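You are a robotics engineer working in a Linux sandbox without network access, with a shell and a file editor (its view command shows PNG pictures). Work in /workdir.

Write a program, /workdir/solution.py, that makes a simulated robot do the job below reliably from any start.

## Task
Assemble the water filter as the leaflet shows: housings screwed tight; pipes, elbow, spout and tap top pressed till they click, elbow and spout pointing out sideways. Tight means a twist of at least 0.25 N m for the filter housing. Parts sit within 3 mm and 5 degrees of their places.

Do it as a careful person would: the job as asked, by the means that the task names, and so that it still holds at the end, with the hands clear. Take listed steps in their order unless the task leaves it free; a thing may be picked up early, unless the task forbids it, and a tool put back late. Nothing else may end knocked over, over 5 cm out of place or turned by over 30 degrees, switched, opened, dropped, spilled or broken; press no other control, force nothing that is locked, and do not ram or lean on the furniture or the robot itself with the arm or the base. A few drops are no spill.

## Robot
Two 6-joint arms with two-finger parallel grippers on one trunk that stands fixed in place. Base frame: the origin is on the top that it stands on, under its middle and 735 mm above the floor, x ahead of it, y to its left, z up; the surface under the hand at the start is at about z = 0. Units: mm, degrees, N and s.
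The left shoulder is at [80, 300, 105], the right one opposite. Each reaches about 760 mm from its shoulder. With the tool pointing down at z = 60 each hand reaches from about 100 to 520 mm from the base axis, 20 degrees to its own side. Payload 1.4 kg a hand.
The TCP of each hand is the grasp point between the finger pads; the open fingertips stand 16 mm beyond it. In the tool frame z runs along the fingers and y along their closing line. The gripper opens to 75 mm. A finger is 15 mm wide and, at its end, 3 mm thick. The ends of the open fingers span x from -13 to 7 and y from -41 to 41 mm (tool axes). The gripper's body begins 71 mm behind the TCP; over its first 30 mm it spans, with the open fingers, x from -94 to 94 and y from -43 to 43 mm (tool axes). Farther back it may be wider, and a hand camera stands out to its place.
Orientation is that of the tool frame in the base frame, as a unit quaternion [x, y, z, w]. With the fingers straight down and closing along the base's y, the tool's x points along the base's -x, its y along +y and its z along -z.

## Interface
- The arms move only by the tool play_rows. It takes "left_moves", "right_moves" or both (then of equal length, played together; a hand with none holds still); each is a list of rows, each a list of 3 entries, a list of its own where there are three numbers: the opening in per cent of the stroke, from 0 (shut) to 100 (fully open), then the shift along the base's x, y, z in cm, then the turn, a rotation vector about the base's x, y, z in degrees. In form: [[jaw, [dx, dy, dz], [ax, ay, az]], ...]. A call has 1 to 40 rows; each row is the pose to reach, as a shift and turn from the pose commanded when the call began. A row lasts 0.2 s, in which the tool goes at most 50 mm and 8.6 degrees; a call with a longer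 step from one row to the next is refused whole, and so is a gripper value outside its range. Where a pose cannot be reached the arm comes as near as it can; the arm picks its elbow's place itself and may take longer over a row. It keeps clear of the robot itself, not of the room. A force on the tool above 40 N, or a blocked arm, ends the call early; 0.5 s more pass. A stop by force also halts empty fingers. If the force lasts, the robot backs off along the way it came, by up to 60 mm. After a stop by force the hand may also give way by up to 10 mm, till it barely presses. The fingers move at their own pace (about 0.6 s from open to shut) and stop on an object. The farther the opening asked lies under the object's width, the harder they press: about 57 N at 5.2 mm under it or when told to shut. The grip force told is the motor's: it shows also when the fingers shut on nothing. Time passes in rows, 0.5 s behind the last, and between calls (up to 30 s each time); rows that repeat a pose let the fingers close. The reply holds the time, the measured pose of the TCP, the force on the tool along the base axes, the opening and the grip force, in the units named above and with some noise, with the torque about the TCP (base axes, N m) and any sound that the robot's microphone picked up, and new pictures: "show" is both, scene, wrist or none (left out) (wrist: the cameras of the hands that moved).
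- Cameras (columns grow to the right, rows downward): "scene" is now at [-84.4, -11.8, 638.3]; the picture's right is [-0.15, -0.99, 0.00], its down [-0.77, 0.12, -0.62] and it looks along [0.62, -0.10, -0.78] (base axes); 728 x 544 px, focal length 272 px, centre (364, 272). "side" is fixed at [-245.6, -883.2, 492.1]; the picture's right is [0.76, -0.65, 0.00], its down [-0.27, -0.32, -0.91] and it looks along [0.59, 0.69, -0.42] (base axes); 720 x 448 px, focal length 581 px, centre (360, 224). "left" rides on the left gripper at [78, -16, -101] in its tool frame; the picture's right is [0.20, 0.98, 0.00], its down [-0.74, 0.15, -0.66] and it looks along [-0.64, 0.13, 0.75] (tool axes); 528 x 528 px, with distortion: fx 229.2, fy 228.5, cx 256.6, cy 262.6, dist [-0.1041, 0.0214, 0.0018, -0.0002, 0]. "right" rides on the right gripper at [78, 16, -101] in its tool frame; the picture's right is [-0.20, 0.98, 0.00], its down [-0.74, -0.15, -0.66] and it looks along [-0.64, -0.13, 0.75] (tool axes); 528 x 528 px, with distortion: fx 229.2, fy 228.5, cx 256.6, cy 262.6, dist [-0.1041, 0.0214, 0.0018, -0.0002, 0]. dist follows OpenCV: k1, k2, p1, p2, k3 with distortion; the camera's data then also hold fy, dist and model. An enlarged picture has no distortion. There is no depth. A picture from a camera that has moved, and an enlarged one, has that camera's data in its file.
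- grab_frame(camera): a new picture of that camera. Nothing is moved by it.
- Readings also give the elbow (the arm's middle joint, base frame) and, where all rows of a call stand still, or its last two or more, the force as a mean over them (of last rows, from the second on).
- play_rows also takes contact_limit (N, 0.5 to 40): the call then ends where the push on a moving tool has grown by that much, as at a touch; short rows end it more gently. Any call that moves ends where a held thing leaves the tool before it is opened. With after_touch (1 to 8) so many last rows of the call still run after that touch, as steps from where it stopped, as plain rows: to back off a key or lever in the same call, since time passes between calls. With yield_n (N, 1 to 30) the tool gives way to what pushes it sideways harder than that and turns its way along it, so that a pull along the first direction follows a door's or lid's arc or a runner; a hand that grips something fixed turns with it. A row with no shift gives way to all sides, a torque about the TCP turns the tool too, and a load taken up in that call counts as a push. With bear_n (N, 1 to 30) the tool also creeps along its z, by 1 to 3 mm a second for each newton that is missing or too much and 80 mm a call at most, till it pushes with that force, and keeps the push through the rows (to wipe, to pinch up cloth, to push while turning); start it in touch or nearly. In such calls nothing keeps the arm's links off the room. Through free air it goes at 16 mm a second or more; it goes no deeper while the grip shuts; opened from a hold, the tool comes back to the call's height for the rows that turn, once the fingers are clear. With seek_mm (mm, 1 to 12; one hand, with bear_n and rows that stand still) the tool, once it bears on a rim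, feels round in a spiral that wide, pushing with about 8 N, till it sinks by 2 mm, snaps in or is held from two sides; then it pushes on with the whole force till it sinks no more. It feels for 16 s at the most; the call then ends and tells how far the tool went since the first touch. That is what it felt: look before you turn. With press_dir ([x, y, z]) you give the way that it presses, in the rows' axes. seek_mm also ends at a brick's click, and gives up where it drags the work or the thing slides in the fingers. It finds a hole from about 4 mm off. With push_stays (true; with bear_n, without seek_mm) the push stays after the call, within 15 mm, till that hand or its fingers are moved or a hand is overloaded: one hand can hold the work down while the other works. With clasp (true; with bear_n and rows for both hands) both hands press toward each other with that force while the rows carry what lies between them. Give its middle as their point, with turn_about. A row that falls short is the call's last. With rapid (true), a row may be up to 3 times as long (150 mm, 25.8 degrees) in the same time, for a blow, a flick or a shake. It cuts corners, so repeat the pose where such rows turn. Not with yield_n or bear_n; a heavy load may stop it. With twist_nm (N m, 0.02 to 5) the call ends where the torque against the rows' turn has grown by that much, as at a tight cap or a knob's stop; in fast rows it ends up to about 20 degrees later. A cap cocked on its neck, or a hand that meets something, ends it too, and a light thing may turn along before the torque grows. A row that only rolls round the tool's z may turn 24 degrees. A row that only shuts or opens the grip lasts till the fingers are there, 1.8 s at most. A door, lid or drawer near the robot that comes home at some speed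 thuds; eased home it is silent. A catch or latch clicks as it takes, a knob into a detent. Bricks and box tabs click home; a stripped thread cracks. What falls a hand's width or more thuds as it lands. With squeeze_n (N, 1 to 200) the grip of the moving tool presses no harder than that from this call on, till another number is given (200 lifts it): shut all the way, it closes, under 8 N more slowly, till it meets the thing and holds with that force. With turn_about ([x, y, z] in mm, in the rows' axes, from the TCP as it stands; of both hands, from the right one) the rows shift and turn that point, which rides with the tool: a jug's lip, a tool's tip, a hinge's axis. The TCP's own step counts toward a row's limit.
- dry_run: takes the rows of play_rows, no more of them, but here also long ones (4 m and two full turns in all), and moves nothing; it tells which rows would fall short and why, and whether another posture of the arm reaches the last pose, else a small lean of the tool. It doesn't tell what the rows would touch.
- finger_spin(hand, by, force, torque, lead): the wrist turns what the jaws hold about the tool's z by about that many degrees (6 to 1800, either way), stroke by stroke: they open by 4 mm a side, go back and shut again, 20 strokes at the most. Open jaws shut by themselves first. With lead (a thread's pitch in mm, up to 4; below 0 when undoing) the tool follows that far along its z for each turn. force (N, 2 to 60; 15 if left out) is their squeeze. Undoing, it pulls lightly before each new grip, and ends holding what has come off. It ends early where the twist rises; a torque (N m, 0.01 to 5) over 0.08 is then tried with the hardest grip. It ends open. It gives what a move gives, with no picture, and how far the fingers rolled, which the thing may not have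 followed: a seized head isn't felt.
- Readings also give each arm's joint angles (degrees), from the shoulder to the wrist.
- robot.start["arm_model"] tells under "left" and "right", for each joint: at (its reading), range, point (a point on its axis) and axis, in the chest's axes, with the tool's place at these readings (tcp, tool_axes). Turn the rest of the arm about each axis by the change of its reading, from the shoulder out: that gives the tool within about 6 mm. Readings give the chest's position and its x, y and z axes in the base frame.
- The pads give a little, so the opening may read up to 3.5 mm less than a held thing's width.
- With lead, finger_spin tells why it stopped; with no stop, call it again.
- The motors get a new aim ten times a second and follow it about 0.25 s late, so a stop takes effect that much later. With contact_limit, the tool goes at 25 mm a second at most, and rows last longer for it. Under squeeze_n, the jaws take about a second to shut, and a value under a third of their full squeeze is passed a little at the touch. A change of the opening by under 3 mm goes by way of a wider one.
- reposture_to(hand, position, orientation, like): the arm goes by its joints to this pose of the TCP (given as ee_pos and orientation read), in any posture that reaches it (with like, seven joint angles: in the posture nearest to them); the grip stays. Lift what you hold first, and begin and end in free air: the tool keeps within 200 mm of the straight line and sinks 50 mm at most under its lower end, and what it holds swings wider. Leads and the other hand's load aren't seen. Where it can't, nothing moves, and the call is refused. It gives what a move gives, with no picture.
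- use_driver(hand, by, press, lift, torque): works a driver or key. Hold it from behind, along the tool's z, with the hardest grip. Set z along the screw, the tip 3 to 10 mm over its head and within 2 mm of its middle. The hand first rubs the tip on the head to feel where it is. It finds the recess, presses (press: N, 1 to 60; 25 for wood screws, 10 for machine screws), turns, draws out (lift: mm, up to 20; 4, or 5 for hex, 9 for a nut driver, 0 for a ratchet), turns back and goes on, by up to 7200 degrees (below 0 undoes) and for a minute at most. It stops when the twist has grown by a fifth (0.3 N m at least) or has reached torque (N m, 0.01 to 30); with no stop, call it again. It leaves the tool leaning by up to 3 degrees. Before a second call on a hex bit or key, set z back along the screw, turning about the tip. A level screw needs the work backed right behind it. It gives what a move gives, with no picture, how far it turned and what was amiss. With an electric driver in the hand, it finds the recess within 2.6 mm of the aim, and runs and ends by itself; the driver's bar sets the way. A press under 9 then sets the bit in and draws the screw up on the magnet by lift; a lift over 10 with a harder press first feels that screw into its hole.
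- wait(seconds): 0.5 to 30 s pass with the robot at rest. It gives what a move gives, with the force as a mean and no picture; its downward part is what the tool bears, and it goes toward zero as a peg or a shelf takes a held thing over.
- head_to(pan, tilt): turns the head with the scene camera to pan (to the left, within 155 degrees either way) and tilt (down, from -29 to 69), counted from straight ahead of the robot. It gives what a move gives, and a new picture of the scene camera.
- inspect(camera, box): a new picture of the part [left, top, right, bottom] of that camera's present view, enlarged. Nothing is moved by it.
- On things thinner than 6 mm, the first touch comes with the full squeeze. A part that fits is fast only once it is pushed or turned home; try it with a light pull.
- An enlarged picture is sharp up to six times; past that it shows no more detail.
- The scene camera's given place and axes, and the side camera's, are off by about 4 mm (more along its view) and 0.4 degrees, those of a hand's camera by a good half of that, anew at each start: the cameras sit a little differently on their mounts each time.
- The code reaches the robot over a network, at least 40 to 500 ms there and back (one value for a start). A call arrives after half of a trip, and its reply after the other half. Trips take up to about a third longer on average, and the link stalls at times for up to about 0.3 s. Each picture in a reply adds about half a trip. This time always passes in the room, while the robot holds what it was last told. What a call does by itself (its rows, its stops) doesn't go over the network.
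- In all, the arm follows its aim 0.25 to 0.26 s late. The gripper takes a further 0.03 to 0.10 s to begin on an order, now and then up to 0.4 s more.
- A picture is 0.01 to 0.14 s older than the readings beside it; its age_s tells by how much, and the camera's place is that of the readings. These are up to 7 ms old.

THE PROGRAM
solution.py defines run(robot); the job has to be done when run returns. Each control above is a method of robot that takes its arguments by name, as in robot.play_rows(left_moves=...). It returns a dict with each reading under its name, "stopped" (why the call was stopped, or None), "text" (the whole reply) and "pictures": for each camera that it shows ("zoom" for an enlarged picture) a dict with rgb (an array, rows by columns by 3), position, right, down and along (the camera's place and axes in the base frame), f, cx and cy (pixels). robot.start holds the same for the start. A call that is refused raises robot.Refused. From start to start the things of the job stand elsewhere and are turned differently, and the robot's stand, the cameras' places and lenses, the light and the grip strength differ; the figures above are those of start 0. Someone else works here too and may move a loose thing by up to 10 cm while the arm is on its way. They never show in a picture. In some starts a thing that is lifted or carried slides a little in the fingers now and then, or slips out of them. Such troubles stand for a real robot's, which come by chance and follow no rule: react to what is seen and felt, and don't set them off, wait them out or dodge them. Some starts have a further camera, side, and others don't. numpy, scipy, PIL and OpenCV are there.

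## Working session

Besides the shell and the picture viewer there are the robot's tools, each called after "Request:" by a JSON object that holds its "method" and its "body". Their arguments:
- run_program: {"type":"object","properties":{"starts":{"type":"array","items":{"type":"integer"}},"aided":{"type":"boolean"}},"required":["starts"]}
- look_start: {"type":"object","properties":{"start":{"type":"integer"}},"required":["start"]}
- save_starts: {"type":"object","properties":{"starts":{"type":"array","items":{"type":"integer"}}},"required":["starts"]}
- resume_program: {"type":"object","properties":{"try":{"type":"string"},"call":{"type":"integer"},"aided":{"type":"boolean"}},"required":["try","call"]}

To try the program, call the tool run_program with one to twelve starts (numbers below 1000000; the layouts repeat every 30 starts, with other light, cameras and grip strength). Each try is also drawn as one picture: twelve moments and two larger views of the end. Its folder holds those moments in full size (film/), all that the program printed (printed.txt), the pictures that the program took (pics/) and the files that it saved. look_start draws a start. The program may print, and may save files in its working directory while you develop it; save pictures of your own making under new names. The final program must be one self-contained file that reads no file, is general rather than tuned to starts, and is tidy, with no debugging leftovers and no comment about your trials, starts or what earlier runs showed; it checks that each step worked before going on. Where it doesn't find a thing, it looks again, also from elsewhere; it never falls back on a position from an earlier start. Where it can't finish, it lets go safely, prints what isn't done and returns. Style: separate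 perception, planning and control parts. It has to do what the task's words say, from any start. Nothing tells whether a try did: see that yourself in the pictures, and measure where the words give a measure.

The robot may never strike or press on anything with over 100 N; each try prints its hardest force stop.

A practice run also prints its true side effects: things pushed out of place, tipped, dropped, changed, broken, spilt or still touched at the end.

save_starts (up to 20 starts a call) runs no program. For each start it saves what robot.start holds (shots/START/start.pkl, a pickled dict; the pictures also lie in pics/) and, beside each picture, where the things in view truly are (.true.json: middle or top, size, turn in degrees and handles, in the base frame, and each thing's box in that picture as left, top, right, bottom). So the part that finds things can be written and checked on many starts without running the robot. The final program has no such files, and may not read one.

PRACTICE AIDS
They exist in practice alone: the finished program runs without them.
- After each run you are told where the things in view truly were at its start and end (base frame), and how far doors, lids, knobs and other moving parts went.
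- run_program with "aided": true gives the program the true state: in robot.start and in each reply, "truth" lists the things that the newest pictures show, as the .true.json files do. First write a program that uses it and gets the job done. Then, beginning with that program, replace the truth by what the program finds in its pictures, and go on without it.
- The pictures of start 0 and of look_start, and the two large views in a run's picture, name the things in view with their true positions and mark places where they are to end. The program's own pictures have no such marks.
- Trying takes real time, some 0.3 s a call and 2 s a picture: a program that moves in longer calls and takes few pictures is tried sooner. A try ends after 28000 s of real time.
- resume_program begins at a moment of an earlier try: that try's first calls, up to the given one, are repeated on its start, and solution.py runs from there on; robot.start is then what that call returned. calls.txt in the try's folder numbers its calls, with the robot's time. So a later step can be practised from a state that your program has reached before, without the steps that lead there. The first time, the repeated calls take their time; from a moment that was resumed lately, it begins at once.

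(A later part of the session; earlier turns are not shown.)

```bash
cd /workdir && cat src/s30_vision.py
```

```text
from s20_shapes import *  #DEV

# ======================================================================================
# PERCEPTION, LOW LEVEL: pictures, their edges and colours, and fitting shapes to them.
# ======================================================================================

BINS = 8


def ramp(value, low, high):
    return np.clip((value - low) / (high - low), 0.0, 1.0)


class View:
    """One picture with its camera. T (camera to world) may be replaced by a better estimate."""

    def __init__(self, picture, white=(1.0, 1.0, 1.0)):
        self.rgb = np.ascontiguousarray(picture["rgb"])
        u, _, vt = np.linalg.svd(np.stack([picture["right"], picture["down"], picture["along"]], 1))
        self.told = pose(u @ vt, picture["position"])
        self.T = self.told.copy()
        self.f = np.array([picture["f"], picture.get("fy", picture["f"])], float)
        self.centre = np.array([picture["cx"], picture["cy"]], float) - 0.5
        self.dist = np.asarray(picture.get("dist", np.zeros(5)), float)
        self.size = np.array(self.rgb.shape[1::-1])
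        self.white = np.asarray(white, np.float32)
        self.screens = []
        self._made = {}

    @property
    def eye(self):
        return self.T[:3, 3]

    def project(self, points):
        c = (points - self.T[:3, 3]) @ self.T[:3, :3]
        p = c[..., :2] / np.maximum(c[..., 2:], 1e-3)
        if self.dist.any():
            p = np.clip(p, -50.0, 50.0)
            k1, k2, p1, p2, _ = self.dist
            x, y = p[..., 0], p[..., 1]
            r2 = x * x + y * y
            scale = 1 + r2 * (k1 + k2 * r2)
            p = np.stack([x * scale + 2 * p1 * x * y + p2 * (r2 + 2 * x * x),
                          y * scale + 2 * p2 * x * y + p1 * (r2 + 2 * y * y)], -1)
        return p * self.f + self.centre

    def rays(self, pixels):
        p = (np.asarray(pixels, float).reshape(-1, 2) - self.centre) / self.f
        if self.dist.any():
            p = cv2.undistortPoints(p[:, None], np.eye(3), self.dist)[:, 0]
        return unit(np.c_[p, np.ones(len(p))]) @ self.T[:3, :3].T

    def on_plane(self, pixels, height):
        rays = self.rays(pixels)
        return self.eye + rays * ((height - self.eye[2]) / np.minimum(rays[:, 2], -1e-3))[:, None]

    def pixel_size(self, point):
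        """Millimetres per pixel at a point."""
        return max((point - self.eye) @ self.T[:3, 2], 20.0) / self.f[0]

    def inside(self, pixels, border=2):
        return ((pixels > border) & (pixels < self.size - 1 - border)).all(-1)

    def hidden(self, points, screens=()):
        """Which points are behind the robot (self.screens) or behind further solids."""
        out = np.zeros(len(points), bool)
        for screen in list(self.screens) + list(screens):
            out |= screen.hide(points, self.eye)
        return out

    def made(self, key, make):
        if key not in self._made:
            self._made[key] = make()
        return self._made[key]

    def release(self):
        self._made = {}

    def colours(self):
        return self.made("colours", lambda: cv2.GaussianBlur(self.rgb.astype(np.float32), (0, 0), 1.0) / self.white)

    def gradients(self):
        def make():
            colours = self.colours()
            scale = 0.125 / math.sqrt(3) / (cv2.blur(colours, (7, 7)) + 14.0)
            vivid = (2.0 * np.eye(3) - 1.0 / 3.0).astype(np.float32)
            return tuple(cv2.transform(cv2.Sobel(colours, cv2.CV_32F, dx, 1 - dx) * scale, vivid) for dx in (1, 0))
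        return self.made("gradients", make)

    def tint(self, tint):
        return self.made(("tint", tint), lambda: tint_likeness(self.colours(), tint))

    def edge_maps(self, spread):
        """For each direction of the normal, how strong an edge lies within spread pixels."""
        def crests():
            gx, gy = self.gradients()
            xx, yy, xy = (cv2.GaussianBlur(cv2.transform(p, np.ones((1, 3), np.float32)), (0, 0), 1.0)
                          for p in (gx * gx, gy * gy, gx * gy))
            size, twice = cv2.cartToPolar(xx - yy, 2 * xy)
            strength = np.sqrt(size)
            nx, ny = cv2.polarToCart(np.full_like(twice, 1.5), twice / 2)
            x, y = np.meshgrid(*(np.arange(n, dtype=np.float32) for n in self.size))
            beside = np.maximum(*(cv2.remap(strength, x + s * nx, y + s * ny, cv2.INTER_LINEAR) for s in (1, -1)))
            return np.where(strength >= beside, saturate(strength), 0.0).astype(np.float32), twice

        def make():
            strength, twice = self.made("crests", crests)
            disc = cv2.getStructuringElement(cv2.MORPH_ELLIPSE, (2 * spread + 1,) * 2)
            maps = np.empty((BINS,) + strength.shape, np.uint8)
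            for k in range(BINS):
                match = strength * ramp(np.cos(twice - np.float32(2 * math.pi * k / BINS)), 0.55, 0.88)
                maps[k] = cv2.blur(cv2.dilate((255 * match).astype(np.uint8), disc), (spread + 1 | 1,) * 2)
            return maps
        return self.made(("edges", spread), make)


def saturate(strength):
    """Edge contrast (log brightness per pixel) as a share from 0 to 1."""
    square = np.maximum(strength - 0.004, 0.0) ** 2
    return square / (square + 0.016 ** 2)


def tint_likeness(colours, tint):
    """How well white-balanced colours (..., 3) suit a tint, from 0 to 1."""
    r, g, b = (colours[..., k] + 4.0 for k in range(3))
    if tint == RED:
        return ramp(r / np.maximum(g, b), 1.45, 2.0) * ramp(g / b, 1.75, 1.4)
    if tint == GREEN:
        return ramp(g / np.maximum(r, b), 1.15, 1.45)
    if tint == BLUE:
        return ramp(b / r, 1.35, 1.9) * ramp(b / g, 1.1, 1.3)
    if tint == ORANGE:
        return ramp(r / g, 1.35, 1.6) * ramp(g / b, 1.4, 1.8)
    if tint == ANY:
        return np.ones_like(r)
    neutral = ramp(r / b, 1.42, 1.22) * ramp(b / r, 1.6, 1.3) * ramp(g / np.maximum(r, b), 1.25, 1.1)
    if tint == WHITE:
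        return neutral * ramp(g, 35.0, 70.0)
    if tint == BLACK:
        return neutral * ramp(g, 95.0, 60.0)
    return neutral


def sample(image, pixels):
    pixels = pixels.astype(np.float32)
    return cv2.remap(image, pixels[..., 0], pixels[..., 1], cv2.INTER_LINEAR, borderMode=cv2.BORDER_REPLICATE)


class Outline:
    """The visible edge points of a shape in a view."""

    def __init__(self, view, shape, T, screens=(), spacing=5.0):
        size = view.pixel_size(apply(T, shape.middle))
        step = 2.0 ** (round(2 * math.log2(np.clip(spacing * size, 0.7, 8.0))) / 2)
        local, tangents, outward, tints, bounds = shape.outline(apply(inverse(T), view.eye), step)
        points, R = apply(T, local), T[:3, :3]
        around = view.project(points[:, None] + 0.1 * np.r_[np.zeros((1, 3)), np.eye(3)])
        pixels, slopes = around[:, 0], (around[:, 1:] - around[:, :1]) / 0.1
        along = np.einsum("nk,nkj->nj", tangents @ R.T, slopes)
        normals = unit(np.c_[along[:, 1], -along[:, 0]])
        pull = np.einsum("nkj,nj->nk", slopes, normals)
        flip = np.where(np.sum(pull * (outward @ R.T), 1) < 0, -1.0, 1.0)[:, None]
        weights = np.clip(norm(along) * size, 0.15, 1.0)
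        keep = view.inside(pixels) & ((points - view.eye) @ view.T[:3, 2] > 10.0)
        keep[keep] = ~view.hidden(points[keep] + 1.5 * unit(view.eye - points[keep]), screens)
        self.view, self.share = view, weights[keep].sum() / max(weights.sum(), 1e-6)
        self.local, self.points, self.pixels = local[keep], points[keep], pixels[keep]
        self.normals, self.pull = (normals * flip)[keep], (pull * flip)[keep]
        self.tints, self.bounds, self.weights = tints[keep], bounds[keep], weights[keep]

    def __len__(self):
        return len(self.pixels)

    def edges(self, span):
        """Edge crests along each normal within span pixels: offsets and how far they can be trusted."""
        steps = np.arange(-span - 1, span + 2)
        pixels = self.pixels[:, None] + steps[:, None] * self.normals[:, None]
        gx, gy = (sample(g, pixels) for g in self.view.gradients())
        nx, ny = (self.normals[:, k, None, None].astype(np.float32) for k in (0, 1))
        across, along = norm(gx * nx + gy * ny), norm(gx * ny - gy * nx)
        before, here, after = across[:, :-2], across[:, 1:-1], across[:, 2:]
        crest = (here > before) & (here >= after)
        offsets = steps[1:-1] + np.where(crest, (after - before) / np.maximum(2 * (2 * here - before - after), 1e-9), 0)
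        trust = crest * saturate(here) * ramp(along[:, 1:-1] / (here + 1e-9), 0.9, 0.4)
        colours = sample(self.view.colours(), pixels[:, 1:-1] - 2.0 * self.normals[:, None])
        for tint in set(self.tints.tolist()) - {ANY}:
            rows = self.tints == tint
            trust[rows] *= 0.15 + 0.85 * tint_likeness(colours[rows], tint)
        return offsets, trust

    def support(self, slack=1.5):
        """For each point, how well an edge of the picture runs through it."""
        if not len(self):
            return np.zeros(0)
        offsets, trust = self.edges(int(2 * slack) + 1)
        return (trust * np.exp(-0.5 * (offsets / slack) ** 2)).max(1)

    def score(self, slack=1.5):
        weights = self.weights * np.where(self.bounds, 1.0, 0.5)
        return float(weights @ self.support(slack) / (weights.sum() + 3.0))

    def search(self, shifts, spread):
        """The edge score for each shift (pixels) of the whole outline."""
        if not len(self):
            return np.zeros(len(shifts))
        maps = self.view.edge_maps(spread)
        bins = np.round(np.arctan2(self.normals[:, 1], self.normals[:, 0]) / math.pi * BINS).astype(np.int32) % BINS
        width, height = self.view.size
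        x, y = (np.round(self.pixels[:, k]).astype(np.int32) + np.round(shifts[:, k, None]).astype(np.int32)
                for k in (0, 1))
        found = maps.reshape(-1)[(bins * height + y.clip(0, height - 1)) * width + x.clip(0, width - 1)]
        found[(x < 0) | (x >= width) | (y < 0) | (y >= height)] = 60
        weights = (self.weights * np.where(self.bounds, 1.0, 0.5)).astype(np.float32)
        return found @ weights / (255 * (weights.sum() + 3.0))


def information(shift_mm, turn_deg, axes=np.eye(3)):
    """Inverse covariance of a pose step from standard deviations along and about the given axes."""
    out = np.zeros((6, 6))
    out[:3, :3] = axes @ np.diag(np.broadcast_to(shift_mm, 3).astype(float) ** -2) @ axes.T
    out[3:, 3:] = axes @ np.diag((np.broadcast_to(turn_deg, 3) * DEG) ** -2) @ axes.T
    return out


def fit_pose(T, outlines_at, expected, firmness, widths=(6.0, 3.0, 1.5, 1.0)):
    """Moves the pose T till the outlines that it gives lie on edges, held toward the expected pose.
    Returns the pose and the information that the pictures gave."""
    gained = np.zeros((6, 6))
    for width in widths:
        terms = []
        for outline in outlines_at(T):
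            if len(outline) > 3:
                slopes = np.c_[outline.pull, np.cross(outline.points - T[:3, 3], outline.pull)]
                terms.append((slopes, outline.weights) + outline.edges(int(2.5 * width) + 2))
        if not terms:
            break
        slopes, weights, offsets, trust = (np.concatenate(v) for v in zip(*terms))
        rows, columns = np.nonzero(trust > 0.02)
        offsets, trust = offsets[rows, columns], trust[rows, columns]
        step, away = np.zeros(6), difference(T, expected)
        for sigma in width * np.array([1.0, 1.0, 0.8, 0.8, 0.65, 0.65]):
            belief = trust * np.exp(-0.5 * ((offsets - (slopes @ step)[rows]) / sigma) ** 2)
            total = np.bincount(rows, belief, len(slopes))
            aim = np.bincount(rows, belief * offsets, len(slopes)) / (total + 1e-9)
            weighted = slopes.T * (weights * total / (total + 0.15) / (2.0 * sigma) ** 2)
            gained = weighted @ slopes
            step = np.linalg.solve(gained + firmness, weighted @ aim - firmness @ away)
        T = nudged(T, step)
    return T, gained
```

```bash
cd /workdir && for f in dev basefit basefit2 basefit3 partfit kinfit dims e1 e2 e3 grip1; do echo "#### $f"; cat exp/$f.py; done; cat mont.py
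```

```text
#### dev
import sys; sys.path.insert(0,'/workdir/src')
import json, pickle, glob
from s30_vision import *
from PIL import Image
def load(f):
    d=json.load(open(f.replace('.png','.json'))); d['rgb']=np.array(Image.open(f).convert('RGB')); return View(d)
def draw(view,outlines,scale=1,box=None,img=None):
    im=cv2.resize(view.rgb,None,fx=scale,fy=scale,interpolation=cv2.INTER_CUBIC) if img is None else img
    for o in outlines:
        s=o.support()
        for p,v in zip(o.pixels,s):
            cv2.circle(im,tuple(np.round(((p+.5)*scale-.5)*8).astype(int).tolist()),8,(0,255,0) if v>.4 else (255,0,255),-1,cv2.LINE_AA,3)
    if box is not None:
        b=(np.array(box)*scale).astype(int).clip(0); im=im[b[1]:b[3],b[0]:b[2]]
    return im
def sheet(ims,out,cols,w):
    ims=[cv2.resize(i,(w,max(1,int(i.shape[0]*w/i.shape[1]))),interpolation=cv2.INTER_AREA if i.shape[1]>w else cv2.INTER_CUBIC) for i in ims]
    h=max(i.shape[0] for i in ims); M=np.zeros((h*((len(ims)+cols-1)//cols),w*cols,3),np.uint8)
    for k,i in enumerate(ims): M[(k//cols)*h:(k//cols)*h+i.shape[0],(k%cols)*w:(k%cols+1)*w]=i
    Image.fromarray(M).save(out)
#### basefit
from dev import *
P0=dict(H=30,ny=30,nr=24,ni=20,nh=18,pr=5,ph=31,sy=-42,sr=9,si=4,sh=12,ex=-140,spx=135,spy=30,spr=11,spi=5.5,sph=14,tx=135,ty=-40,tr=11,th=5,tsr=4,tsh=20,n0=-110,n1=-25,n2=60,s0=-87.5,s1=-47.5,s2=-2.5,s3=37.5,ey=-42,bx=165,by=70)
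def base_shape(p):
    s=[]
    for x in (p['n0'],p['n1'],p['n2']):
        s+=[rod((x,p['ny'],0),(x,p['ny'],p['nh']),p['nr'],NEUTRAL,bore=p['ni'],bores=(0,1)),rod((x,p['ny'],0),(x,p['ny'],p['ph']),p['pr'],NEUTRAL,rims=(0,1))]
    for x,y in [(p['ex'],p['ey'])]+[(p['s%d'%k],p['sy']) for k in range(4)]:
        s.append(rod((x,y,0),(x,y,p['sh']),p['sr'],NEUTRAL,bore=p['si'],bores=(0,1)))
    s.append(rod((p['spx'],p['spy'],0),(p['spx'],p['spy'],p['sph']),p['spr'],NEUTRAL,bore=p['spi'],bores=(0,1)))
    s.append(rod((p['tx'],p['ty'],0),(p['tx'],p['ty'],p['th']),p['tr'],NEUTRAL))
    s.append(rod((p['tx'],p['ty'],p['th']),(p['tx'],p['ty'],p['tsh']),p['tsr'],ANY,rims=(0,1)))
    return Shape(s)
def coarse(view,shape,T):
    best=(-1,)
    g=np.arange(-36,37,2); sh=np.stack(np.meshgrid(g,g),-1).reshape(-1,2).astype(float)
    T0=view.T.copy(); c=T[:3,3]
    for roll in np.arange(-6,6.1,1.5):
      for dz in (-12,0,12):
        w=unit(c-T0[:3,3]); view.T=nudged(T0,np.r_[w*dz,w*roll*DEG]); o=Outline(view,shape,T,spacing=4)
        s=o.search(sh,2); k=s.argmax()
        if s[k]>best[0]:
            u=view.project(c); a=view.rays(u)[0]; b=view.rays(u+sh[k])[0]
            best=(s[k],nudged(view.T,np.r_[0,0,0,np.cross(b,a)]))
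    view.T=best[1]; return best[0]
if __name__=='__main__':
  sh=base_shape(P0); out=[]; ims=[]
  for run,y in (('004_start1',102),('004_start8',2),('004_start14',-98)):
    B=shift(350,y,42)@turn(2,-90*DEG)
    for h,q,r in pickle.load(open(f'runs/{run}/log.pkl','rb')):
        v=View(r['pictures'][h]); t=time.time()
        if len(Outline(v,sh,B))<60: continue
        s0=coarse(v,sh,B)
        T,G=fit_pose(B,lambda T:[Outline(v,sh,T,spacing=3)],B,information(30,10),(4,3,2,1.5,1,1))
        v.T=B@inverse(T)@v.T; o=Outline(v,sh,B,spacing=3)
        d=difference(v.T,v.told); 
        out.append((run,h,B,v.T.copy(),{k:x for k,x in r.items()},o.score(1)))
        if len(out)%12==0: print(run,h,round(s0,2),round(o.score(1),2),d[:3].round(1),(d[3:]/DEG).round(1),round(time.time()-t,2)); ims.append(draw(v,[o],2,np.r_[o.pixels.mean(0)-150,o.pixels.mean(0)+150]))
  pickle.dump(out,open('exp/basefit.pkl','wb')); sheet(ims[:6],'v/a.png',3,480); print(np.percentile([o[-1] for o in out],[5,25,50,75]))
#### basefit2
from dims import *
from basefit import base_shape,P0
def coarse(view,shape,T,deg=6):
    best=(-1,); m=int(view.f[0]*deg*DEG); st=max(2,m//16)
    g=np.arange(-m,m+1,st); sh=np.stack(np.meshgrid(g,g),-1).reshape(-1,2).astype(float)
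    T0=view.T.copy(); c=apply(T,shape.middle)
    for roll in np.arange(-4.5,4.6,1.5):
      for dz in (-10,0,10):
        w=unit(c-T0[:3,3]); view.T=nudged(T0,np.r_[w*dz,w*roll*DEG]); o=Outline(view,shape,T,spacing=6)
        s=o.search(sh,st); k=s.argmax()
        if s[k]>best[0]:
            u=view.project(c); a=view.rays(u)[0]; b=view.rays(u+sh[k])[0]
            best=(s[k],nudged(view.T,np.r_[0,0,0,np.cross(b,a)]))
    view.T=best[1]; return best[0]
def make(p):
    s=base_shape(p).solids; X,Y=p['bx'],p['by']; ox,oy=p['ox'],p['oy']; d=p['drop']
    lines=[((ox-X+6,oy+s_*Y,-d),(ox+X-6,oy+s_*Y,-d),(0,s_,0),(0,0,1),NEUTRAL) for s_ in(1,-1)]+[((ox+s_*X,oy-Y+6,-d),(ox+s_*X,oy+Y-6,-d),(s_,0,0),(0,0,1),NEUTRAL) for s_ in(1,-1)]
    return Shape(s,lines)
if __name__=='__main__':
    L=pickle.load(open('runs/005_start1/log.pkl','rb')); B=shift(350,102,42)@turn(2,-90*DEG)
    p=dict(P0,ox=0,oy=0,drop=1,bx=164,by=69,sr=8.5,sh=10,ph=29)
    views=[View(l[3]) for l in L if l[0] in('filter base','baseL','baseR')]+[load('runs/003_start1/pics/007_zoom.png')]
    items=[]
    for v in views:
        coarse(v,make(p),B); items.append(dict(views=[v],T=B.copy(),exp=B,firm=information(30,10)))
        items[-1]['T'],_=fit_pose(B,lambda T:[Outline(v,make(p),T)],B,information(30,10),(8,6,4))
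    free=[k for k in p if k not in('H','n0','n2','ny')]
    p=optimise(make,p,free,items,(5,4,4,3,3,3,2,2,2,1.5,1.5,1.5,1,1,1,1))
    show(make,p,[items[i] for i in (3,7,9)],'v/a.png',3,620,False)
#### basefit3
from basefit2 import *
p={'H': 30, 'ny': 27, 'nr': 23.73, 'ni': 19.32, 'nh': 16.76, 'pr': 5.41, 'ph': 23.98, 'sy': -44, 'sr': 8.42, 'si': 4.22, 'sh': 9.48, 'ex': -140, 'spx': 135, 'spy': 30, 'spr': 9.91, 'spi': 5.25, 'sph': 12.65, 'tx': 135, 'ty': -40, 'tr': 10.97, 'th': 3.41, 'tsr': 3.56, 'tsh': 16.39, 'n0': -110, 'n1': -25, 'n2': 60, 's0': -87.5, 's1': -47.5, 's2': -2.5, 's3': 37.5, 'ey': -44, 'bx': 164.51, 'by': 69.82, 'ox': 0, 'oy': 0, 'drop': 2.7}
L=pickle.load(open('runs/005_start1/log.pkl','rb')); B=shift(350,102,48.7)@turn(2,-90*DEG)
views=[View(l[3]) for l in L if l[0] in('filter base','baseL','baseR')]+[load('runs/003_start1/pics/007_zoom.png')]
items=[]
for v in views:
    coarse(v,make(p),B); items.append(dict(views=[v],T=B.copy(),exp=B,firm=information(30,10)))
    items[-1]['T'],_=fit_pose(B,lambda T:[Outline(v,make(p),T)],B,information(30,10),(8,6,4))
p=optimise(make,p,'nr ni nh pr ph sr si sh spr spi sph tr th tsr tsh bx by oy drop'.split(),items,(3,2,1.5,1,1,1,1))
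p['oy']=0;sh=make(p); out=[]
for run,y in (('004_start1',102),('004_start8',2),('004_start14',-98)):
    B=shift(350,y,48.7)@turn(2,-90*DEG)
    for h,q,r in pickle.load(open(f'runs/{run}/log.pkl','rb')):
        v=View(r['pictures'][h])
        if len(Outline(v,sh,B))<60: continue
        s0=coarse(v,sh,B,9)
        T,G=fit_pose(B,lambda T:[Outline(v,sh,T,spacing=3)],B,information(30,10),(4,3,2,1.5,1,1))
        v.T=B@inverse(T)@v.T; o=Outline(v,sh,B,spacing=3)
        out.append((run,h,B,v.T.copy(),v.told,{k:x for k,x in r.items() if k!='pictures'},o.score(1),G,q))
pickle.dump(out,open('exp/basefit.pkl','wb')); print(len(out),np.percentile([o[6] for o in out],[5,25,50,75]))
#### partfit
from dims import *
import sys
def cart(p,t=ANY): return Shape([rod(0,p['L'],p['r'],t,bore=p['i'])])
def ring(p): return Shape([rod(0,p['L'],p['r'],RED,bore=p['i'])])
def guide(p): return Shape([rod(0,p['a'],p['pr'],NEUTRAL),rod(p['a'],p['b'],p['r'],NEUTRAL),rod(p['b'],p['L'],p['r'],NEUTRAL,p['r2'],rims=(0,1))])
def housing(p): return Shape([rod(0,p['a'],p['r'],BLUE,bore=p['i']),rod(p['a'],p['b'],p['g'],ANY,rims=(0,0),clear=True),rod(p['b'],p['c'],p['r1'],BLUE),rod(p['c'],p['L'],p['r1'],BLUE,p['r2'],rims=(0,1))])
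def pipe(p):
    s=[rod((-14.5,0,p['h']),(14.5,0,p['h']),p['br'],BLUE,rims=(0,0))]
    for x in(-20,20): s+=[rod((x,0,0),(x,0,p['a']),p['pr'],BLUE,rims=(1,0)),rod((x,0,p['a']),(x,0,p['b']),p['r'],NEUTRAL,rims=(1,0)),rod((x,0,p['b']),(x,0,p['L']),p['r'],NEUTRAL,p['r2'],rims=(0,1))]
    return Shape(s)
def elbow(p): return Shape([rod(0,p['a'],p['pr'],GREEN,rims=(1,0)),rod(p['a'],p['b'],p['r'],GREEN,rims=(1,0)),rod(p['b'],p['L'],p['r'],GREEN,p['r2'],rims=(0,1)),rod((5,0,p['h']),(p['o'],0,p['h']),p['br'],GREEN,rims=(0,1))])
def tap(p): return Shape([rod(0,p['b'],p['r'],BLUE),rod(p['b'],p['L'],p['r'],BLUE,p['r2'],rims=(0,1))])
def spout(p):
    s=[rod(0,p['a'],p['pr'],ANY,rims=(1,0)),rod(p['a'],p['b'],p['r'],ANY),rod(p['b'],p['c'],p['r'],ANY,p['r2'],rims=(0,1))]
    pts=[(0,0,p['c'])]+[(p['R']*(1-math.cos(t)),0,p['h']+p['Z']*math.sin(t)) for t in np.linspace(0,math.pi,9)]+[(p['ex'],0,p['ez'])]
    return Shape(s+[rod(a,b,p['t'],ANY,rims=(0,b is pts[-1])) for a,b in zip(pts,pts[1:])])
def holder(p): return Shape([rod(0,p['L'],p['r'],NEUTRAL,bore=p['i'],bores=(0,1))])
def find(v,sh,P,rots,rad=25):
    best=[]; size=v.pixel_size(P); st=max(2,int(1.2/size)); g=np.arange(-int(rad/size),int(rad/size),st); S=np.stack(np.meshgrid(g,g),-1).reshape(-1,2).astype(float)
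    for R in rots:
        T=pose(R[:3,:3],P-R[:3,:3]@sh.middle); s=Outline(v,sh,T,spacing=9).search(S,st); k=s.argmax()
        best.append((s[k],lifted(T,v.T[:3,:2]@S[k]*size)))
    best.sort(key=lambda b:-b[0]); res=[]
    for s,T in best[:4]:
        T,_=fit_pose(T,lambda T:[Outline(v,sh,T)],T,information(10,8),(10,7,5,3,2)); res.append((Outline(v,sh,T).score(2),T))
    return max(res,key=lambda b:b[0])[1]
L1=pickle.load(open('runs/005_start1/log.pkl','rb')); L2=pickle.load(open('runs/005_start16/log.pkl','rb'))+pickle.load(open('runs/005_start19/log.pkl','rb'))
up=[np.eye(4)]; yaws=lambda R,n=36:[turn(2,a)@R for a in np.arange(n)*2*math.pi/n]
lie=yaws(turn(0,90*DEG))+yaws(turn(0,-90*DEG))
S7=load('runs/003_start1/pics/007_zoom.png');S8=load('runs/003_start1/pics/008_zoom.png');S10=load('runs/003_start1/pics/010_zoom.png')
jobs=dict(
 cart=(cart,dict(L=100,r=18,i=6.5),'r i',[(L1[i],up) for i in(3,6,7,8)]),
 ring=(ring,dict(L=5,r=29.5,i=24.5),'L i',[(L1[i],up) for i in(19,20,25,26)]),
 trim=(cart,dict(L=12,r=20,i=10.7),'L i',[(L1[i],up) for i in(21,22)]+[(L2[i],up) for i in(15,16)]),
 guide=(guide,dict(a=11,b=21,L=23,r=16,r2=14,pr=5.5),'a b r2 pr',[(L2[i],up) for i in(0,1,13)]+[(L2[i],lie[:36]) for i in(4,5,12)]+[(L2[14],[turn(0,math.pi)])]),
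 housing=(housing,dict(a=16,b=97,c=116,L=119,r=28,r1=28,r2=25,i=25,g=27.5),'a b c r r1 r2 i g',[(L1[i],up) for i in(10,11)]+[(L2[i],lie[:36]) for i in(6,7,8)]),
 pipe=(pipe,dict(a=12,b=33.5,L=35,r=6.5,r2=5,pr=3.75,h=27,br=5.5),'a b L r r2 pr h br',[(L1[12],yaws(turn(0,math.pi))),(L1[23],lie),(L2[17],lie)]+[(L2[i],yaws(np.eye(4))) for i in(9,10,11)]),
 elbow=(elbow,dict(a=12,b=33.5,L=35,r=7,r2=5.5,pr=3.75,h=27,br=5,o=27),'a b L r r2 pr h br o',[(L1[29],lie),((0,0,S7.on_plane([478,480],19)[0],S7),lie),((0,0,S10.on_plane([650,305],19)[0],S10),lie)]),
 tap=(tap,dict(b=18,L=20,r=16,r2=14),'b L r r2',[(L1[i],up) for i in(32,33)]+[((0,0,S8.on_plane([425,133],22)[0],S8),up)]),
 hold=(holder,dict(L=12,r=9.5,i=4.5),'L r i',[((0,0,S8.on_plane(u,18)[0],S8),up) for u in([322,277],[402,293],[533,320])]),
 big=(holder,dict(L=28,r=17,i=12),'L r i',[((0,0,S8.on_plane([222,110],26)[0],S8),up)]),
)
if __name__=='__main__':
  ims=[]
  for name in sys.argv[1:]:
    make,p,free,src=jobs[name]; items=[]
    for l,rots in src:
        v=l[3] if isinstance(l[3],View) else View(l[3]); T=find(v,make(p),np.array(l[2],float),rots,6 if isinstance(l[3],View) else 30)
        items.append(dict(views=[v],T=T,exp=T,firm=information(.5,3) if isinstance(l[3],View) else information(8,6)))
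        if isinstance(l[3],View): items[-1]['firm']=information((5,5,.3),5 if len(rots)>1 else .3)
    print(name); p=optimise(make,p,free.split(),items,(6,5,4,3,3,2,2,1.5,1.5)); ims+=show(make,p,items,None)[:4]
  sheet(ims,'v/a.png',8,200)
#### kinfit
from dev import *
from scipy.optimize import least_squares
D=pickle.load(open('exp/basefit.pkl','rb'))
MASS=[(1,(0,0,132),1.3),(2,(-50,0,130),1.0),(3,(0,0,50),.45),(4,(0,0,10),.4),(5,(0,0,80),.7)]
def torque(h,q):
    F=link_frames(h,q); t=np.zeros(6)
    for l,c,m in MASS:
        p=apply(F[l],np.array(c,float))
        for j in range(l+1): t[j]+=np.cross(p-F[j][:3,3],[0,0,-9.81*m])@F[j][:3,JOINT_AXES[j]]/1000
    return t
def fit(data,use,show=False):
    names=dict(off=6,cam=6,foot=6,flex=6,lash=6,lag=6,gain=6,tip=3)
    idx={};n=0
    for k in use: idx[k]=slice(n,n+names[k]); n+=names[k]
    def model(x,d,pre):
        h=d[1]; q,tq,lag,C=pre; g=lambda k:x[idx[k]] if k in idx else np.zeros(names[k])
        qq=q+DEG*(g('off')+g('flex')*tq+g('lash')*np.tanh(tq/.05)+g('lag')*lag+g('gain')*(q-np.array([0,0,1.6,1,0,0])))
        T=forward(h,qq)@nudged(np.eye(4),np.r_[g('tip'),0,0,0])@C@nudged(np.eye(4),g('cam')*[1,1,1,DEG*.1,DEG*.1,DEG*.1])
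        F=pose(position=ARM_FOOT[h]); return F@nudged(np.eye(4),g('foot')*[1,1,1,DEG*.3,DEG*.3,DEG*.3])@inverse(F)@T
    pres=[]
    for d in data:
        M=pose_from_reading(d[5],d[1]); q=joints_from_reading(d[1],d[5][d[1]+'_joint angles']); pres.append((q,torque(d[1],q),np.clip((d[8]-q)/DEG,-1,1),inverse(forward(d[1],q))@d[4]))
    C=np.mean([p[3] for p in pres],0); u,_,vt=np.linalg.svd(C[:3,:3]); C[:3,:3]=u@vt; pres=[p[:3]+(C,) for p in pres]
    def err(x): return np.array([difference(model(x,d,p)@inverse(d[3])@d[2],d[2]) for d,p in zip(data,pres)])
    f=lambda x:np.r_[(err(x)*[1,1,1,1/(.3*DEG),1/(.3*DEG),1/(.3*DEG)]).ravel(),x/3]
    s=least_squares(f,np.zeros(n),loss='soft_l1'); e=err(s.x)
    print('   ',' '.join(use).ljust(28),'med pos',np.median(norm(e[:,:3])).round(2),'p85',np.percentile(norm(e[:,:3]),85).round(2),'rot',(np.median(norm(e[:,3:]))/DEG).round(2),' '.join(f'{k}{s.x[idx[k]].round(2)}' for k in use) if show else '')
if __name__=='__main__':
  np.set_printoptions(suppress=True,linewidth=250)
  for run,h in (('004_start1','left'),('004_start1','right'),('004_start8','left'),('004_start8','right')):
    data=[d for d in D if d[0]==run and d[1]==h and d[6]>.5]
    e=np.array([difference(d[3]@inverse(d[4])@pose_from_reading(d[5],h),pose_from_reading(d[5],h)) for d in data])
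    print(run,h,len(data),'tcp err',np.percentile(norm(e[:,:3]),[10,50,90]).round(1),(np.percentile(norm(e[:,3:]),[10,50,90])/DEG).round(1))
    for use in (['off'],['off','cam'],['off','cam','foot'],['off','cam','flex'],['off','cam','lash'],['off','cam','lag'],['off','cam','gain']): fit(data,use,use==['off','cam'])
    fit(data,['off','cam','foot','flex','lash','lag','gain'],True)
#### dims
from dev import *
from scipy.spatial import cKDTree
def optimise(make,p,free,items,widths=(4,3,2,2,1.5,1.5,1,1),spacing=4,prior=2.0,verbose=True):
    """items: list of dict(views=[...],T=pose,firm=6x6,exp=pose)"""
    p=dict(p); n=len(free)
    for width in widths:
        sh=make(p); alt=[make({**p,k:p[k]+0.02}) for k in free]
        H=np.eye(n)/prior**2; g=np.zeros(n)
        for it in items:
            it['T'],_=fit_pose(it['T'],lambda T:[Outline(v,sh,T,spacing=spacing) for v in it['views']],it['exp'],it['firm'],(width,))
            T=it['T']; Js=[];ws=[];es=[]
            for v in it['views']:
                o=Outline(v,sh,T,spacing=spacing)
                if len(o)<5: continue
                off,tr=o.edges(int(2.5*width)+2); b=tr*np.exp(-.5*(off/width)**2); tot=b.sum(1); aim=(b*off).sum(1)/(tot+1e-9)
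                w=o.weights*tot/(tot+.15)/width**2
                size=v.pixel_size(apply(T,sh.middle)); step=2.0**(round(2*math.log2(np.clip(spacing*size,.7,8)))/2)
                cols=[]
                for a in alt:
                    pts=a.outline(apply(inverse(T),v.eye),step)[0]; d,i=cKDTree(pts).query(o.local)
                    cols.append(np.where(d<.08,np.sum(((pts[i]-o.local)@T[:3,:3].T)*o.pull,1)/.02,0))
                Js.append(np.c_[o.pull,np.cross(o.points-T[:3,3],o.pull),np.array(cols).T]); ws.append(w); es.append(aim)
            if not Js: continue
            J=np.concatenate(Js);w=np.concatenate(ws);e=np.concatenate(es)
            A=(J.T*w)@J; b=(J.T*w)@e; A[:6,:6]+=it['firm']; b[:6]-=it['firm']@difference(T,it['exp'])
            K=A[6:,:6]@np.linalg.inv(A[:6,:6]); H+=A[6:,6:]-K@A[:6,6:]; g+=b[6:]-K@b[:6]
        d=np.linalg.solve(H,g)*1.3
        for k,x in zip(free,d): p[k]+=float(np.clip(x,-1.5,1.5))
    sh=make(p)
    if verbose: print({k:round(p[k],2) for k in p}); print([round(Outline(v,sh,it['T']).score(1.2),2) for it in items for v in it['views']])
    return p
def show(make,p,items,out,cols=3,w=500,crop=True):
    sh=make(p); ims=[]
    for it in items:
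        for v in it['views']:
            o=Outline(v,sh,it['T'],spacing=6)
            if len(o)==0: continue
            c=(o.pixels.max(0)+o.pixels.min(0))/2; r=np.ptp(o.pixels,axis=0).max()/2+20
            ims.append(draw(v,[o],2,np.r_[c-r,c+r] if crop else None))
    if out: sheet(ims,out,cols,w)
    return ims
#### e1
import sys; sys.path.insert(0,'/workdir/src')
from s10_geometry import *
import pickle, os
def rows_for(T0, poses, jaw):
    out=[]
    for T in poses:
        d=difference(T,T0); out.append([jaw,(d[:3]/10).tolist(),(d[3:]/DEG).tolist()])
    return out
class Arm:
    def __init__(s,robot,hand):
        s.robot,s.hand=robot,hand; s.r=robot.start; s.cmd=pose_from_reading(s.r,hand); s.jaw=100
    def goq(s,q1,hold=2,**kw):
        q0=solve_joints(s.hand,s.cmd)[0]
        n=2
        while True:
            P=forward(s.hand,q0+(q1-q0)*np.linspace(0,1,n)[:,None])
            d=np.array([difference(P[i+1],P[i]) for i in range(n-1)])
            if norm(d[:,:3]).max()<45 and norm(d[:,3:]).max()<8*DEG: break
            n+=1
        P=list(P[1:])+[P[-1]]*hold
        s.r=s.robot.play_rows(**{s.hand+'_moves':rows_for(s.cmd,P,s.jaw)},**kw); s.cmd=P[-1]
        return s.r
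    def go(s,T,**kw): return s.goq(solve_joints(s.hand,T)[0],**kw)
def run(robot):
    t0=time.time(); print('cwd',os.getcwd(),t0,os.cpu_count())
    rng=np.random.default_rng(1); log=[]
    base=[t for t in robot.start['truth'] if t['name']=='filter base'][0]; B=np.array(base['centre'])
    arms={h:Arm(robot,h) for h in HANDS}
    for h in HANDS:
        a=arms[h]; q=solve_joints(h,a.cmd)[0]; q[1]=-10*DEG;q[2]=80*DEG;q[3]=70*DEG; a.goq(q); q[0]=(60 if h=='left' else -60)*DEG; q[4:]=0; a.goq(q); a.park=q
    for h in HANDS:
        a=arms[h]; C=inverse(pose_from_reading(robot.start,h))@pose(np.stack([robot.start['pictures'][h][k] for k in('right','down','along')],1),robot.start['pictures'][h]['position'])
        q=a.park.copy(); q[0]=(-30 if h=='left' else 45)*DEG; a.goq(q)
        k=0
        while k<24:
            q=rng.uniform([-1.5,-.7,.6,-1.,-.9,-1.9],[1.5,1.1,2.4,1.45,.9,1.9]); T=forward(h,q); c=T@C
            if solve_joints(h,T)[1]<.06 or T[2,3]<165 or c[2,3]<185 or T[2,3]>330 or T[0,3]>450 or T[0,3]<150 or T[2,2]>-.1: continue
            v=apply(inverse(c),B)
            if v[2]<0 or abs(v[0]/v[2])>.35 or not -.7<v[1]/v[2]<-.05 or v[2]>380: continue
            q0=solve_joints(h,a.cmd)[0]; P=forward(h,q0+(q-q0)*np.linspace(0,1,20)[:,None])
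            if P[:,2,3].min()<160 or (P@C)[:,2,3].min()<175 or P[:,0,3].max()>470: continue
            t1=time.time(); r=a.goq(q,show='wrist'); k+=1
            m=pose_from_reading(r,h); d=difference(m,a.cmd)
            print(h,np.round(q/DEG),'err',np.round(d[:3],1),np.round(d[3:]/DEG,1),'dq',np.round((solve_joints(h,m)[0]-q)/DEG,2),r[h+'_wrist_force'],round(time.time()-t1,2),r['time'],r['stopped'])
            log.append((h,q,{k:v for k,v in r.items()}))
        print(r['text'])
        a.goq(np.r_[q[0],a.park[1:]]); a.goq(a.park)
    t1=time.time(); r=robot.inspect(camera='scene',box=[300,200,420,290]); print('inspect',time.time()-t1)
    pickle.dump(log,open('log.pkl','wb'))
    print('total',time.time()-t0, time.time())
#### e2
import sys; sys.path.insert(0,'/workdir/exp')
from dev import *
from e1 import Arm
def run(robot):
    rng=np.random.default_rng(2); log=[]
    truth=robot.start['truth']
    arms={h:Arm(robot,h) for h in HANDS}
    def settle(a,q,**kw): return a.goq(q,**kw)
    for h in HANDS:
        a=arms[h]; q=solve_joints(h,a.cmd)[0]; q[1]=-10*DEG;q[2]=80*DEG;q[3]=70*DEG; a.goq(q); q[0]=(20 if h=='left' else -30)*DEG; q[4:]=0; a.goq(q); a.park=q
    T=[(t['name'],np.array(t['centre']),max(t['size'])) for t in truth]
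    B=T[0][1]
    if B[1]==102:
        tg={'left':[T[i] for i in (0,0,0,2,5,8,3,6,13,14)]+[('baseL',B+[0,80,5],170)]*2+[('holder',np.array([262,300,18]),40)],
            'right':[T[i] for i in (0,0,1,10,15,4)]+[('baseR',B+[0,-80,5],170)]*2+[('elbow',np.array([226,22,12]),45),('spout',np.array([385,-150,25]),190),('tap',np.array([455,-243,22]),35),('bigholder',np.array([440,-140,25]),40)]}
    else:
        tg={'left':[t for t in T if t[0] in('filter housing','grey top guide') and t[1][2]<40],'right':[t for t in T if t[0] in ('blue link pipe','chrome trim ring')]}
    for h in HANDS:
        a=arms[h]; C=inverse(pose_from_reading(robot.start,h))@View(robot.start['pictures'][h]).told
        for name,P,size in tg[h]:
          dirs=[]
          for rep in range(1 if name.startswith(('base','filter base')) else 2):
            Q=rng.uniform([-1.5,-.7,.6,-1.,-.9,-1.9],[1.5,1.1,2.4,1.45,.9,1.9],(60000,6)); Ts=forward(h,Q); c=Ts@C; v=apply(inverse(c),P)
            ok=(solve_joints(h,Ts)[1]>.07)&(Ts[:,2,3]>160)&(c[:,2,3]>175)&(Ts[:,0,3]<440)&(c[:,0,3]>170)&(Ts[:,0,3]>170)&(Ts[:,2,2]<-.2)&(v[:,2]>0)&(abs(v[:,0]/v[:,2])<.3)&(v[:,1]/v[:,2]<-.25)&(v[:,1]/v[:,2]>-.65)&(norm(v)<330)&(abs(Ts[:,1,3])<600)
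            for d in dirs: ok&=angle_between(c[:,:3,3]-P,d)>35*DEG
            q0=solve_joints(h,a.cmd)[0]; got=None
            for i in np.nonzero(ok)[0][np.argsort(norm(Q[ok]-q0))]:
                Pp=forward(h,q0+(Q[i]-q0)*np.linspace(0,1,20)[:,None])
                if Pp[:,2,3].min()>155 and (Pp@C)[:,2,3].min()>170 and Pp[:,0,3].max()<460 and (Pp@C)[1:,0,3].min()>120: got=i; break
            if got is None: continue
            dirs.append(c[got,:3,3]-P); r=a.goq(Q[got]); u=v[got,:2]/v[got,2]; u=u*229*(1-.1*u@u)+[257,263]
            w=max(44,229*size/norm(v[got])*.62+22); u=u.clip(w,528-w)
            z=robot.inspect(camera=h,box=[int(u[0]-w),int(u[1]-w),int(u[0]+w),int(u[1]+w)])
            log.append((name,h,P,z['pictures']['zoom'],{k:x for k,x in r.items() if k!='pictures'}))
        q=solve_joints(h,a.cmd)[0]; a.goq(np.r_[q[0],a.park[1:]]); a.goq(a.park)
    if B[1]==102:
        a=arms['right']; S=View(robot.start['pictures']['side'])
        for q,jaw in (([0,10,95,75,0,0],100),([0,10,95,75,0,-90],100),([0,10,95,75,0,-90],0),([0,10,95,75,0,90],50)):
            a.jaw=jaw; r=a.goq(np.array(q)*DEG,hold=5,show='wrist'); log.append(('fingers','right',None,r['pictures']['right'],{k:x for k,x in r.items() if k!='pictures'}))
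            u=S.project(apply(a.cmd,[0,0,-110])); z=robot.inspect(camera='side',box=[int(u[0]-150),int(u[1]-100),int(u[0]+150),int(u[1]+100)])
            log.append(('gripper','right',None,z['pictures']['zoom'],{k:x for k,x in r.items() if k!='pictures'}))
        r=robot.dry_run(right_moves=[[100,[0,0,5],[0,0,0]],[100,[0,0,30],[0,0,0]]]); print(r)
    pickle.dump(log,open('log.pkl','wb')); print(len(log))
#### e3
import sys; sys.path.insert(0,'/workdir/exp')
from dev import *
from e1 import Arm, rows_for
def run(robot):
    np.set_printoptions(suppress=True,linewidth=200)
    F=open('out.txt','w'); P=lambda *a:print(*a,file=F,flush=True)
    rng=np.random.default_rng(2); log=[]; keep=lambda r:{k:x for k,x in r.items() if k!='pictures'}
    arms={h:Arm(robot,h) for h in HANDS}; h='right'; a=arms[h]
    q=solve_joints(h,a.cmd)[0]; q[1]=-10*DEG;q[2]=80*DEG;q[3]=70*DEG; a.goq(q)
    S=View(robot.start['pictures']['scene'])
    for axis,sgn,jaw in ((1,1,100),(1,-1,100),(0,1,100),(0,-1,100),(0,1,0),(2,-1,100)):
        Q=rng.uniform([0,-.7,.4,-1.45,-1.2,-1.9],[1.2,.9,2.4,1.45,1.2,1.9],(300000,6)); Ts=forward(h,Q); c=apply(Ts,np.array([0,0,-40.]))
        ok=(solve_joints(h,Ts)[1]>.07)&(Ts[:,2,3]>230)&(Ts[:,0,3]<430)&(Ts[:,0,3]>150)&(Ts[:,1,3]>-200)&(Ts[:,1,3]<200)&(Ts[:,2,3]<480)&(apply(Ts,np.array([78,0,-101.]))[:,2]>200)
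        cost=angle_between(Ts[:,:3,axis]*sgn,S.eye-c)+~ok*9; i=cost.argmin()
        if cost[i]>.3: P('none',axis,sgn,cost[i]); continue
        a.jaw=jaw; r=a.goq(Q[i],hold=5); u=S.project(apply(a.cmd,[-20,0,-70])); w=min(200,130/S.pixel_size(c[i])); u=u.clip([w*1.33+1,w+1],[727-w*1.33,543-w])
        z=robot.inspect(camera='scene',box=[int(u[0]-w*1.33),max(0,int(u[1]-w)),int(u[0]+w*1.33),int(u[1]+w)]); log.append(('g',z['pictures']['zoom'],keep(r),Q[i])); P(axis,sgn,cost[i]/DEG)
    down=turn(1,math.pi)
    a.jaw=100; a.goq(np.array([30,-10,90,70,0,0])*DEG)
    T=shift(240,-150,140)@turn(2,50*DEG)@down; a.go(T)
    for jaw in (100,60,25,0):
        a.jaw=jaw; r=a.go(T,hold=5); z=robot.inspect(camera='right',box=[150,150,380,380]); log.append(('f',z['pictures']['zoom'],keep(r),None))
    # fine positioning
    qm=lambda:solve_joints(h,pose_from_reading(a.r,h))[0]
    W=np.array([.45,.6,.65,.55,.55,.55])*DEG
    for trial in range(5):
        goal=nudged(T,rng.normal(size=6)*[8,8,8,.03,.03,.03]); qg=solve_joints(h,goal)[0]; out=[]; qc=qg.copy(); s=np.zeros(6)
        for it in range(4):
            e=qg-qm(); s1=np.where(abs(e)>.05*DEG,np.sign(e),s)
            qc=qg+W*s1 if it==0 else qc+e*(abs(e)>.05*DEG)+W*(s1-s); s=s1
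            a.goq(qc,hold=1); d=difference(pose_from_reading(a.r,h),goal); out.append(round(norm(d[:3]),1)); P('  ',((qm()-qg)/DEG).round(2),((qc-qm())/DEG).round(2),a.r['time'])
        m=qm(); a.r=robot.wait(seconds=3); P('inverse',out,'creep',((qm()-m)/DEG).round(2))
    for trial in range(4):
        goal=nudged(T,rng.normal(size=6)*[8,8,8,.03,.03,.03]); qg=solve_joints(h,goal)[0]
        ps=[forward(h,qg+np.array([1,1,-1,1,1,1])*W*k) for k in (0,2.2,2.2,-1.7,-1.7,1.3,1.3,-1,-1,.6,-.3,0)]
        a.r=robot.play_rows(right_moves=rows_for(a.cmd,ps,0)); a.cmd=ps[-1]; P('dither',((qm()-qg)/DEG).round(2),difference(pose_from_reading(a.r,h),goal)[:3].round(1),a.r['right_wrist_force'])
    # pressing on the table
    for tilt in (0,30):
        x=(150,-130) if tilt==0 else (175,-80)
        T=shift(*x,60)@turn(2,60*DEG)@turn(1,-tilt*DEG)@down; a.go(lifted(T,[0,0,80])); a.go(T)
        for z in (30,20,15,10,5,0,-8,-16,-24,20):
            T=T.copy(); T[2,3]=z; r=a.go(T,hold=3); d=difference(pose_from_reading(r,h),T)
            P(tilt,z,np.round(r['right_ee_pos'],1),(d[3:]/DEG).round(1),((solve_joints(h,T)[0]-qm())/DEG).round(2),r.get('right_mean force'),r['right_ft_torque'],r['stopped']); log.append(('p',None,keep(r),solve_joints(h,T)[0]))
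            if r['stopped']: break
        T[2,3]=40; a.go(T)
        r=robot.play_rows(right_moves=[[0,[0,0,-.5*k],[0,0,0]] for k in range(1,11)],contact_limit=4); P([l for l in r['text'].split('\n') if not l.startswith(('left','chest','head'))], r['stopped'], [k for k in r if not k.startswith('left')])
        r=robot.play_rows(right_moves=[[0,[0,0,0],[0,0,0]]]*10,bear_n=15,press_dir=[0,0,-1]); P([l for l in r['text'].split('\n') if not l.startswith(('left','chest','head'))], r['stopped'])
        r=robot.play_rows(right_moves=[[0,[0,0,0],[0,0,0]]]*3); P(r['right_ee_pos'],r['right_wrist_force'],r['time'])
        r=robot.play_rows(right_moves=[[0,[0,0,4],[0,0,0]]]*2); P(r['right_ee_pos'],r['right_orientation'],r['right_wrist_force'],r['time'])
        T[2,3]=60; r=robot.reposture_to(hand=h,position=T[:3,3].tolist(),orientation=Rotation.from_matrix(T[:3,:3]).as_quat().tolist()); a.cmd=T; a.r=r; P('reposture',difference(pose_from_reading(r,h),T).round(2),r['time']); a.go(lifted(T,[0,0,80]))
    pickle.dump(log,open('log.pkl','wb'))
#### grip1
from dev import *
import kinfit as K
from scipy.optimize import least_squares
L=pickle.load(open('runs/007_start1/log.pkl','rb'))
off=np.array([0,-.19,.23,.84,-.7,-1.65]);flex=np.array([0,.18,.03,.44,-.05,0]);lash=np.array([0,-.19,.23,.84,.08,0]);gain=np.array([-.19,-1.66,-.44,-.15,-.27,.06]);foot=np.array([10.85,-1.79,.87,0,-3.32*.3*DEG,0])
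def true_tool(r):
    q=joints_from_reading('right',r['right_joint angles']); t=K.torque('right',q); F=pose(position=ARM_FOOT['right'])
    return F@nudged(np.eye(4),foot)@inverse(F)@forward('right',q+DEG*(off+flex*t+lash*np.tanh(t/.05)+gain*(q-np.array([0,0,1.6,1,0,0]))))
if __name__=='__main__':
    ims=[]
    for l,(ax,lev) in zip([l for l in L if l[0]=='g'],((1,41),(1,-41),(0,5),(0,-60),(0,5),(2,-20))):
        v=View(l[1]); T=true_tool(l[2]); s=2.4
        if ax==1: a,b=np.meshgrid(np.arange(-110,100,1/s),np.arange(-200,30,1/s)); P=np.stack([a,a*0+lev,b],-1); o=(-110,-200)
        elif ax==0: a,b=np.meshgrid(np.arange(-105,105,1/s),np.arange(-200,30,1/s)); P=np.stack([a*0+lev,a,b],-1); o=(-105,-200)
        else: a,b=np.meshgrid(np.arange(-110,100,1/s),np.arange(-115,115,1/s)); P=np.stack([a,b,a*0-60],-1); o=(-110,-115)
        im=sample(v.rgb,v.project(P@T[:3,:3].T+T[:3,3])); im=(255*(im/255.)**.55).astype(np.uint8)
        for k in range(-200,200,20):
            x=int((k-o[0])*s); y=int((k-o[1])*s); c=(255,255,0) if k==0 else (0,200,255)
            im[::6,x:x+1]=c if x>=0 else im[::6,x:x+1]; 
            if y>=0: im[y:y+1,::6]=c
            cv2.putText(im,str(k),(x,10),0,.3,(255,255,0)); cv2.putText(im,str(k),(0,y),0,.3,(255,255,0))
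        ims.append(im)
    sheet(ims,'v/a.png',3,504); sheet([l[1]['rgb'] for l in L if l[0]=='f'],'v/b.png',4,350)
import sys
from PIL import Image, ImageDraw
out,cols,w=sys.argv[1],int(sys.argv[2]),int(sys.argv[3]); fs=sys.argv[4:]
ims=[Image.open(f).convert('RGB') for f in fs]
ims=[i.resize((w,int(i.height*w/i.width)),Image.LANCZOS) for i in ims]
h=max(i.height for i in ims); rows=(len(ims)+cols-1)//cols
M=Image.new('RGB',(cols*w,rows*h))
for k,i in enumerate(ims):
    ImageDraw.Draw(i).text((3,3),fs[k].split('/')[-1][:-4],fill=(255,255,0)); M.paste(i,((k%cols)*w,(k//cols)*h))
M.save(out)
```

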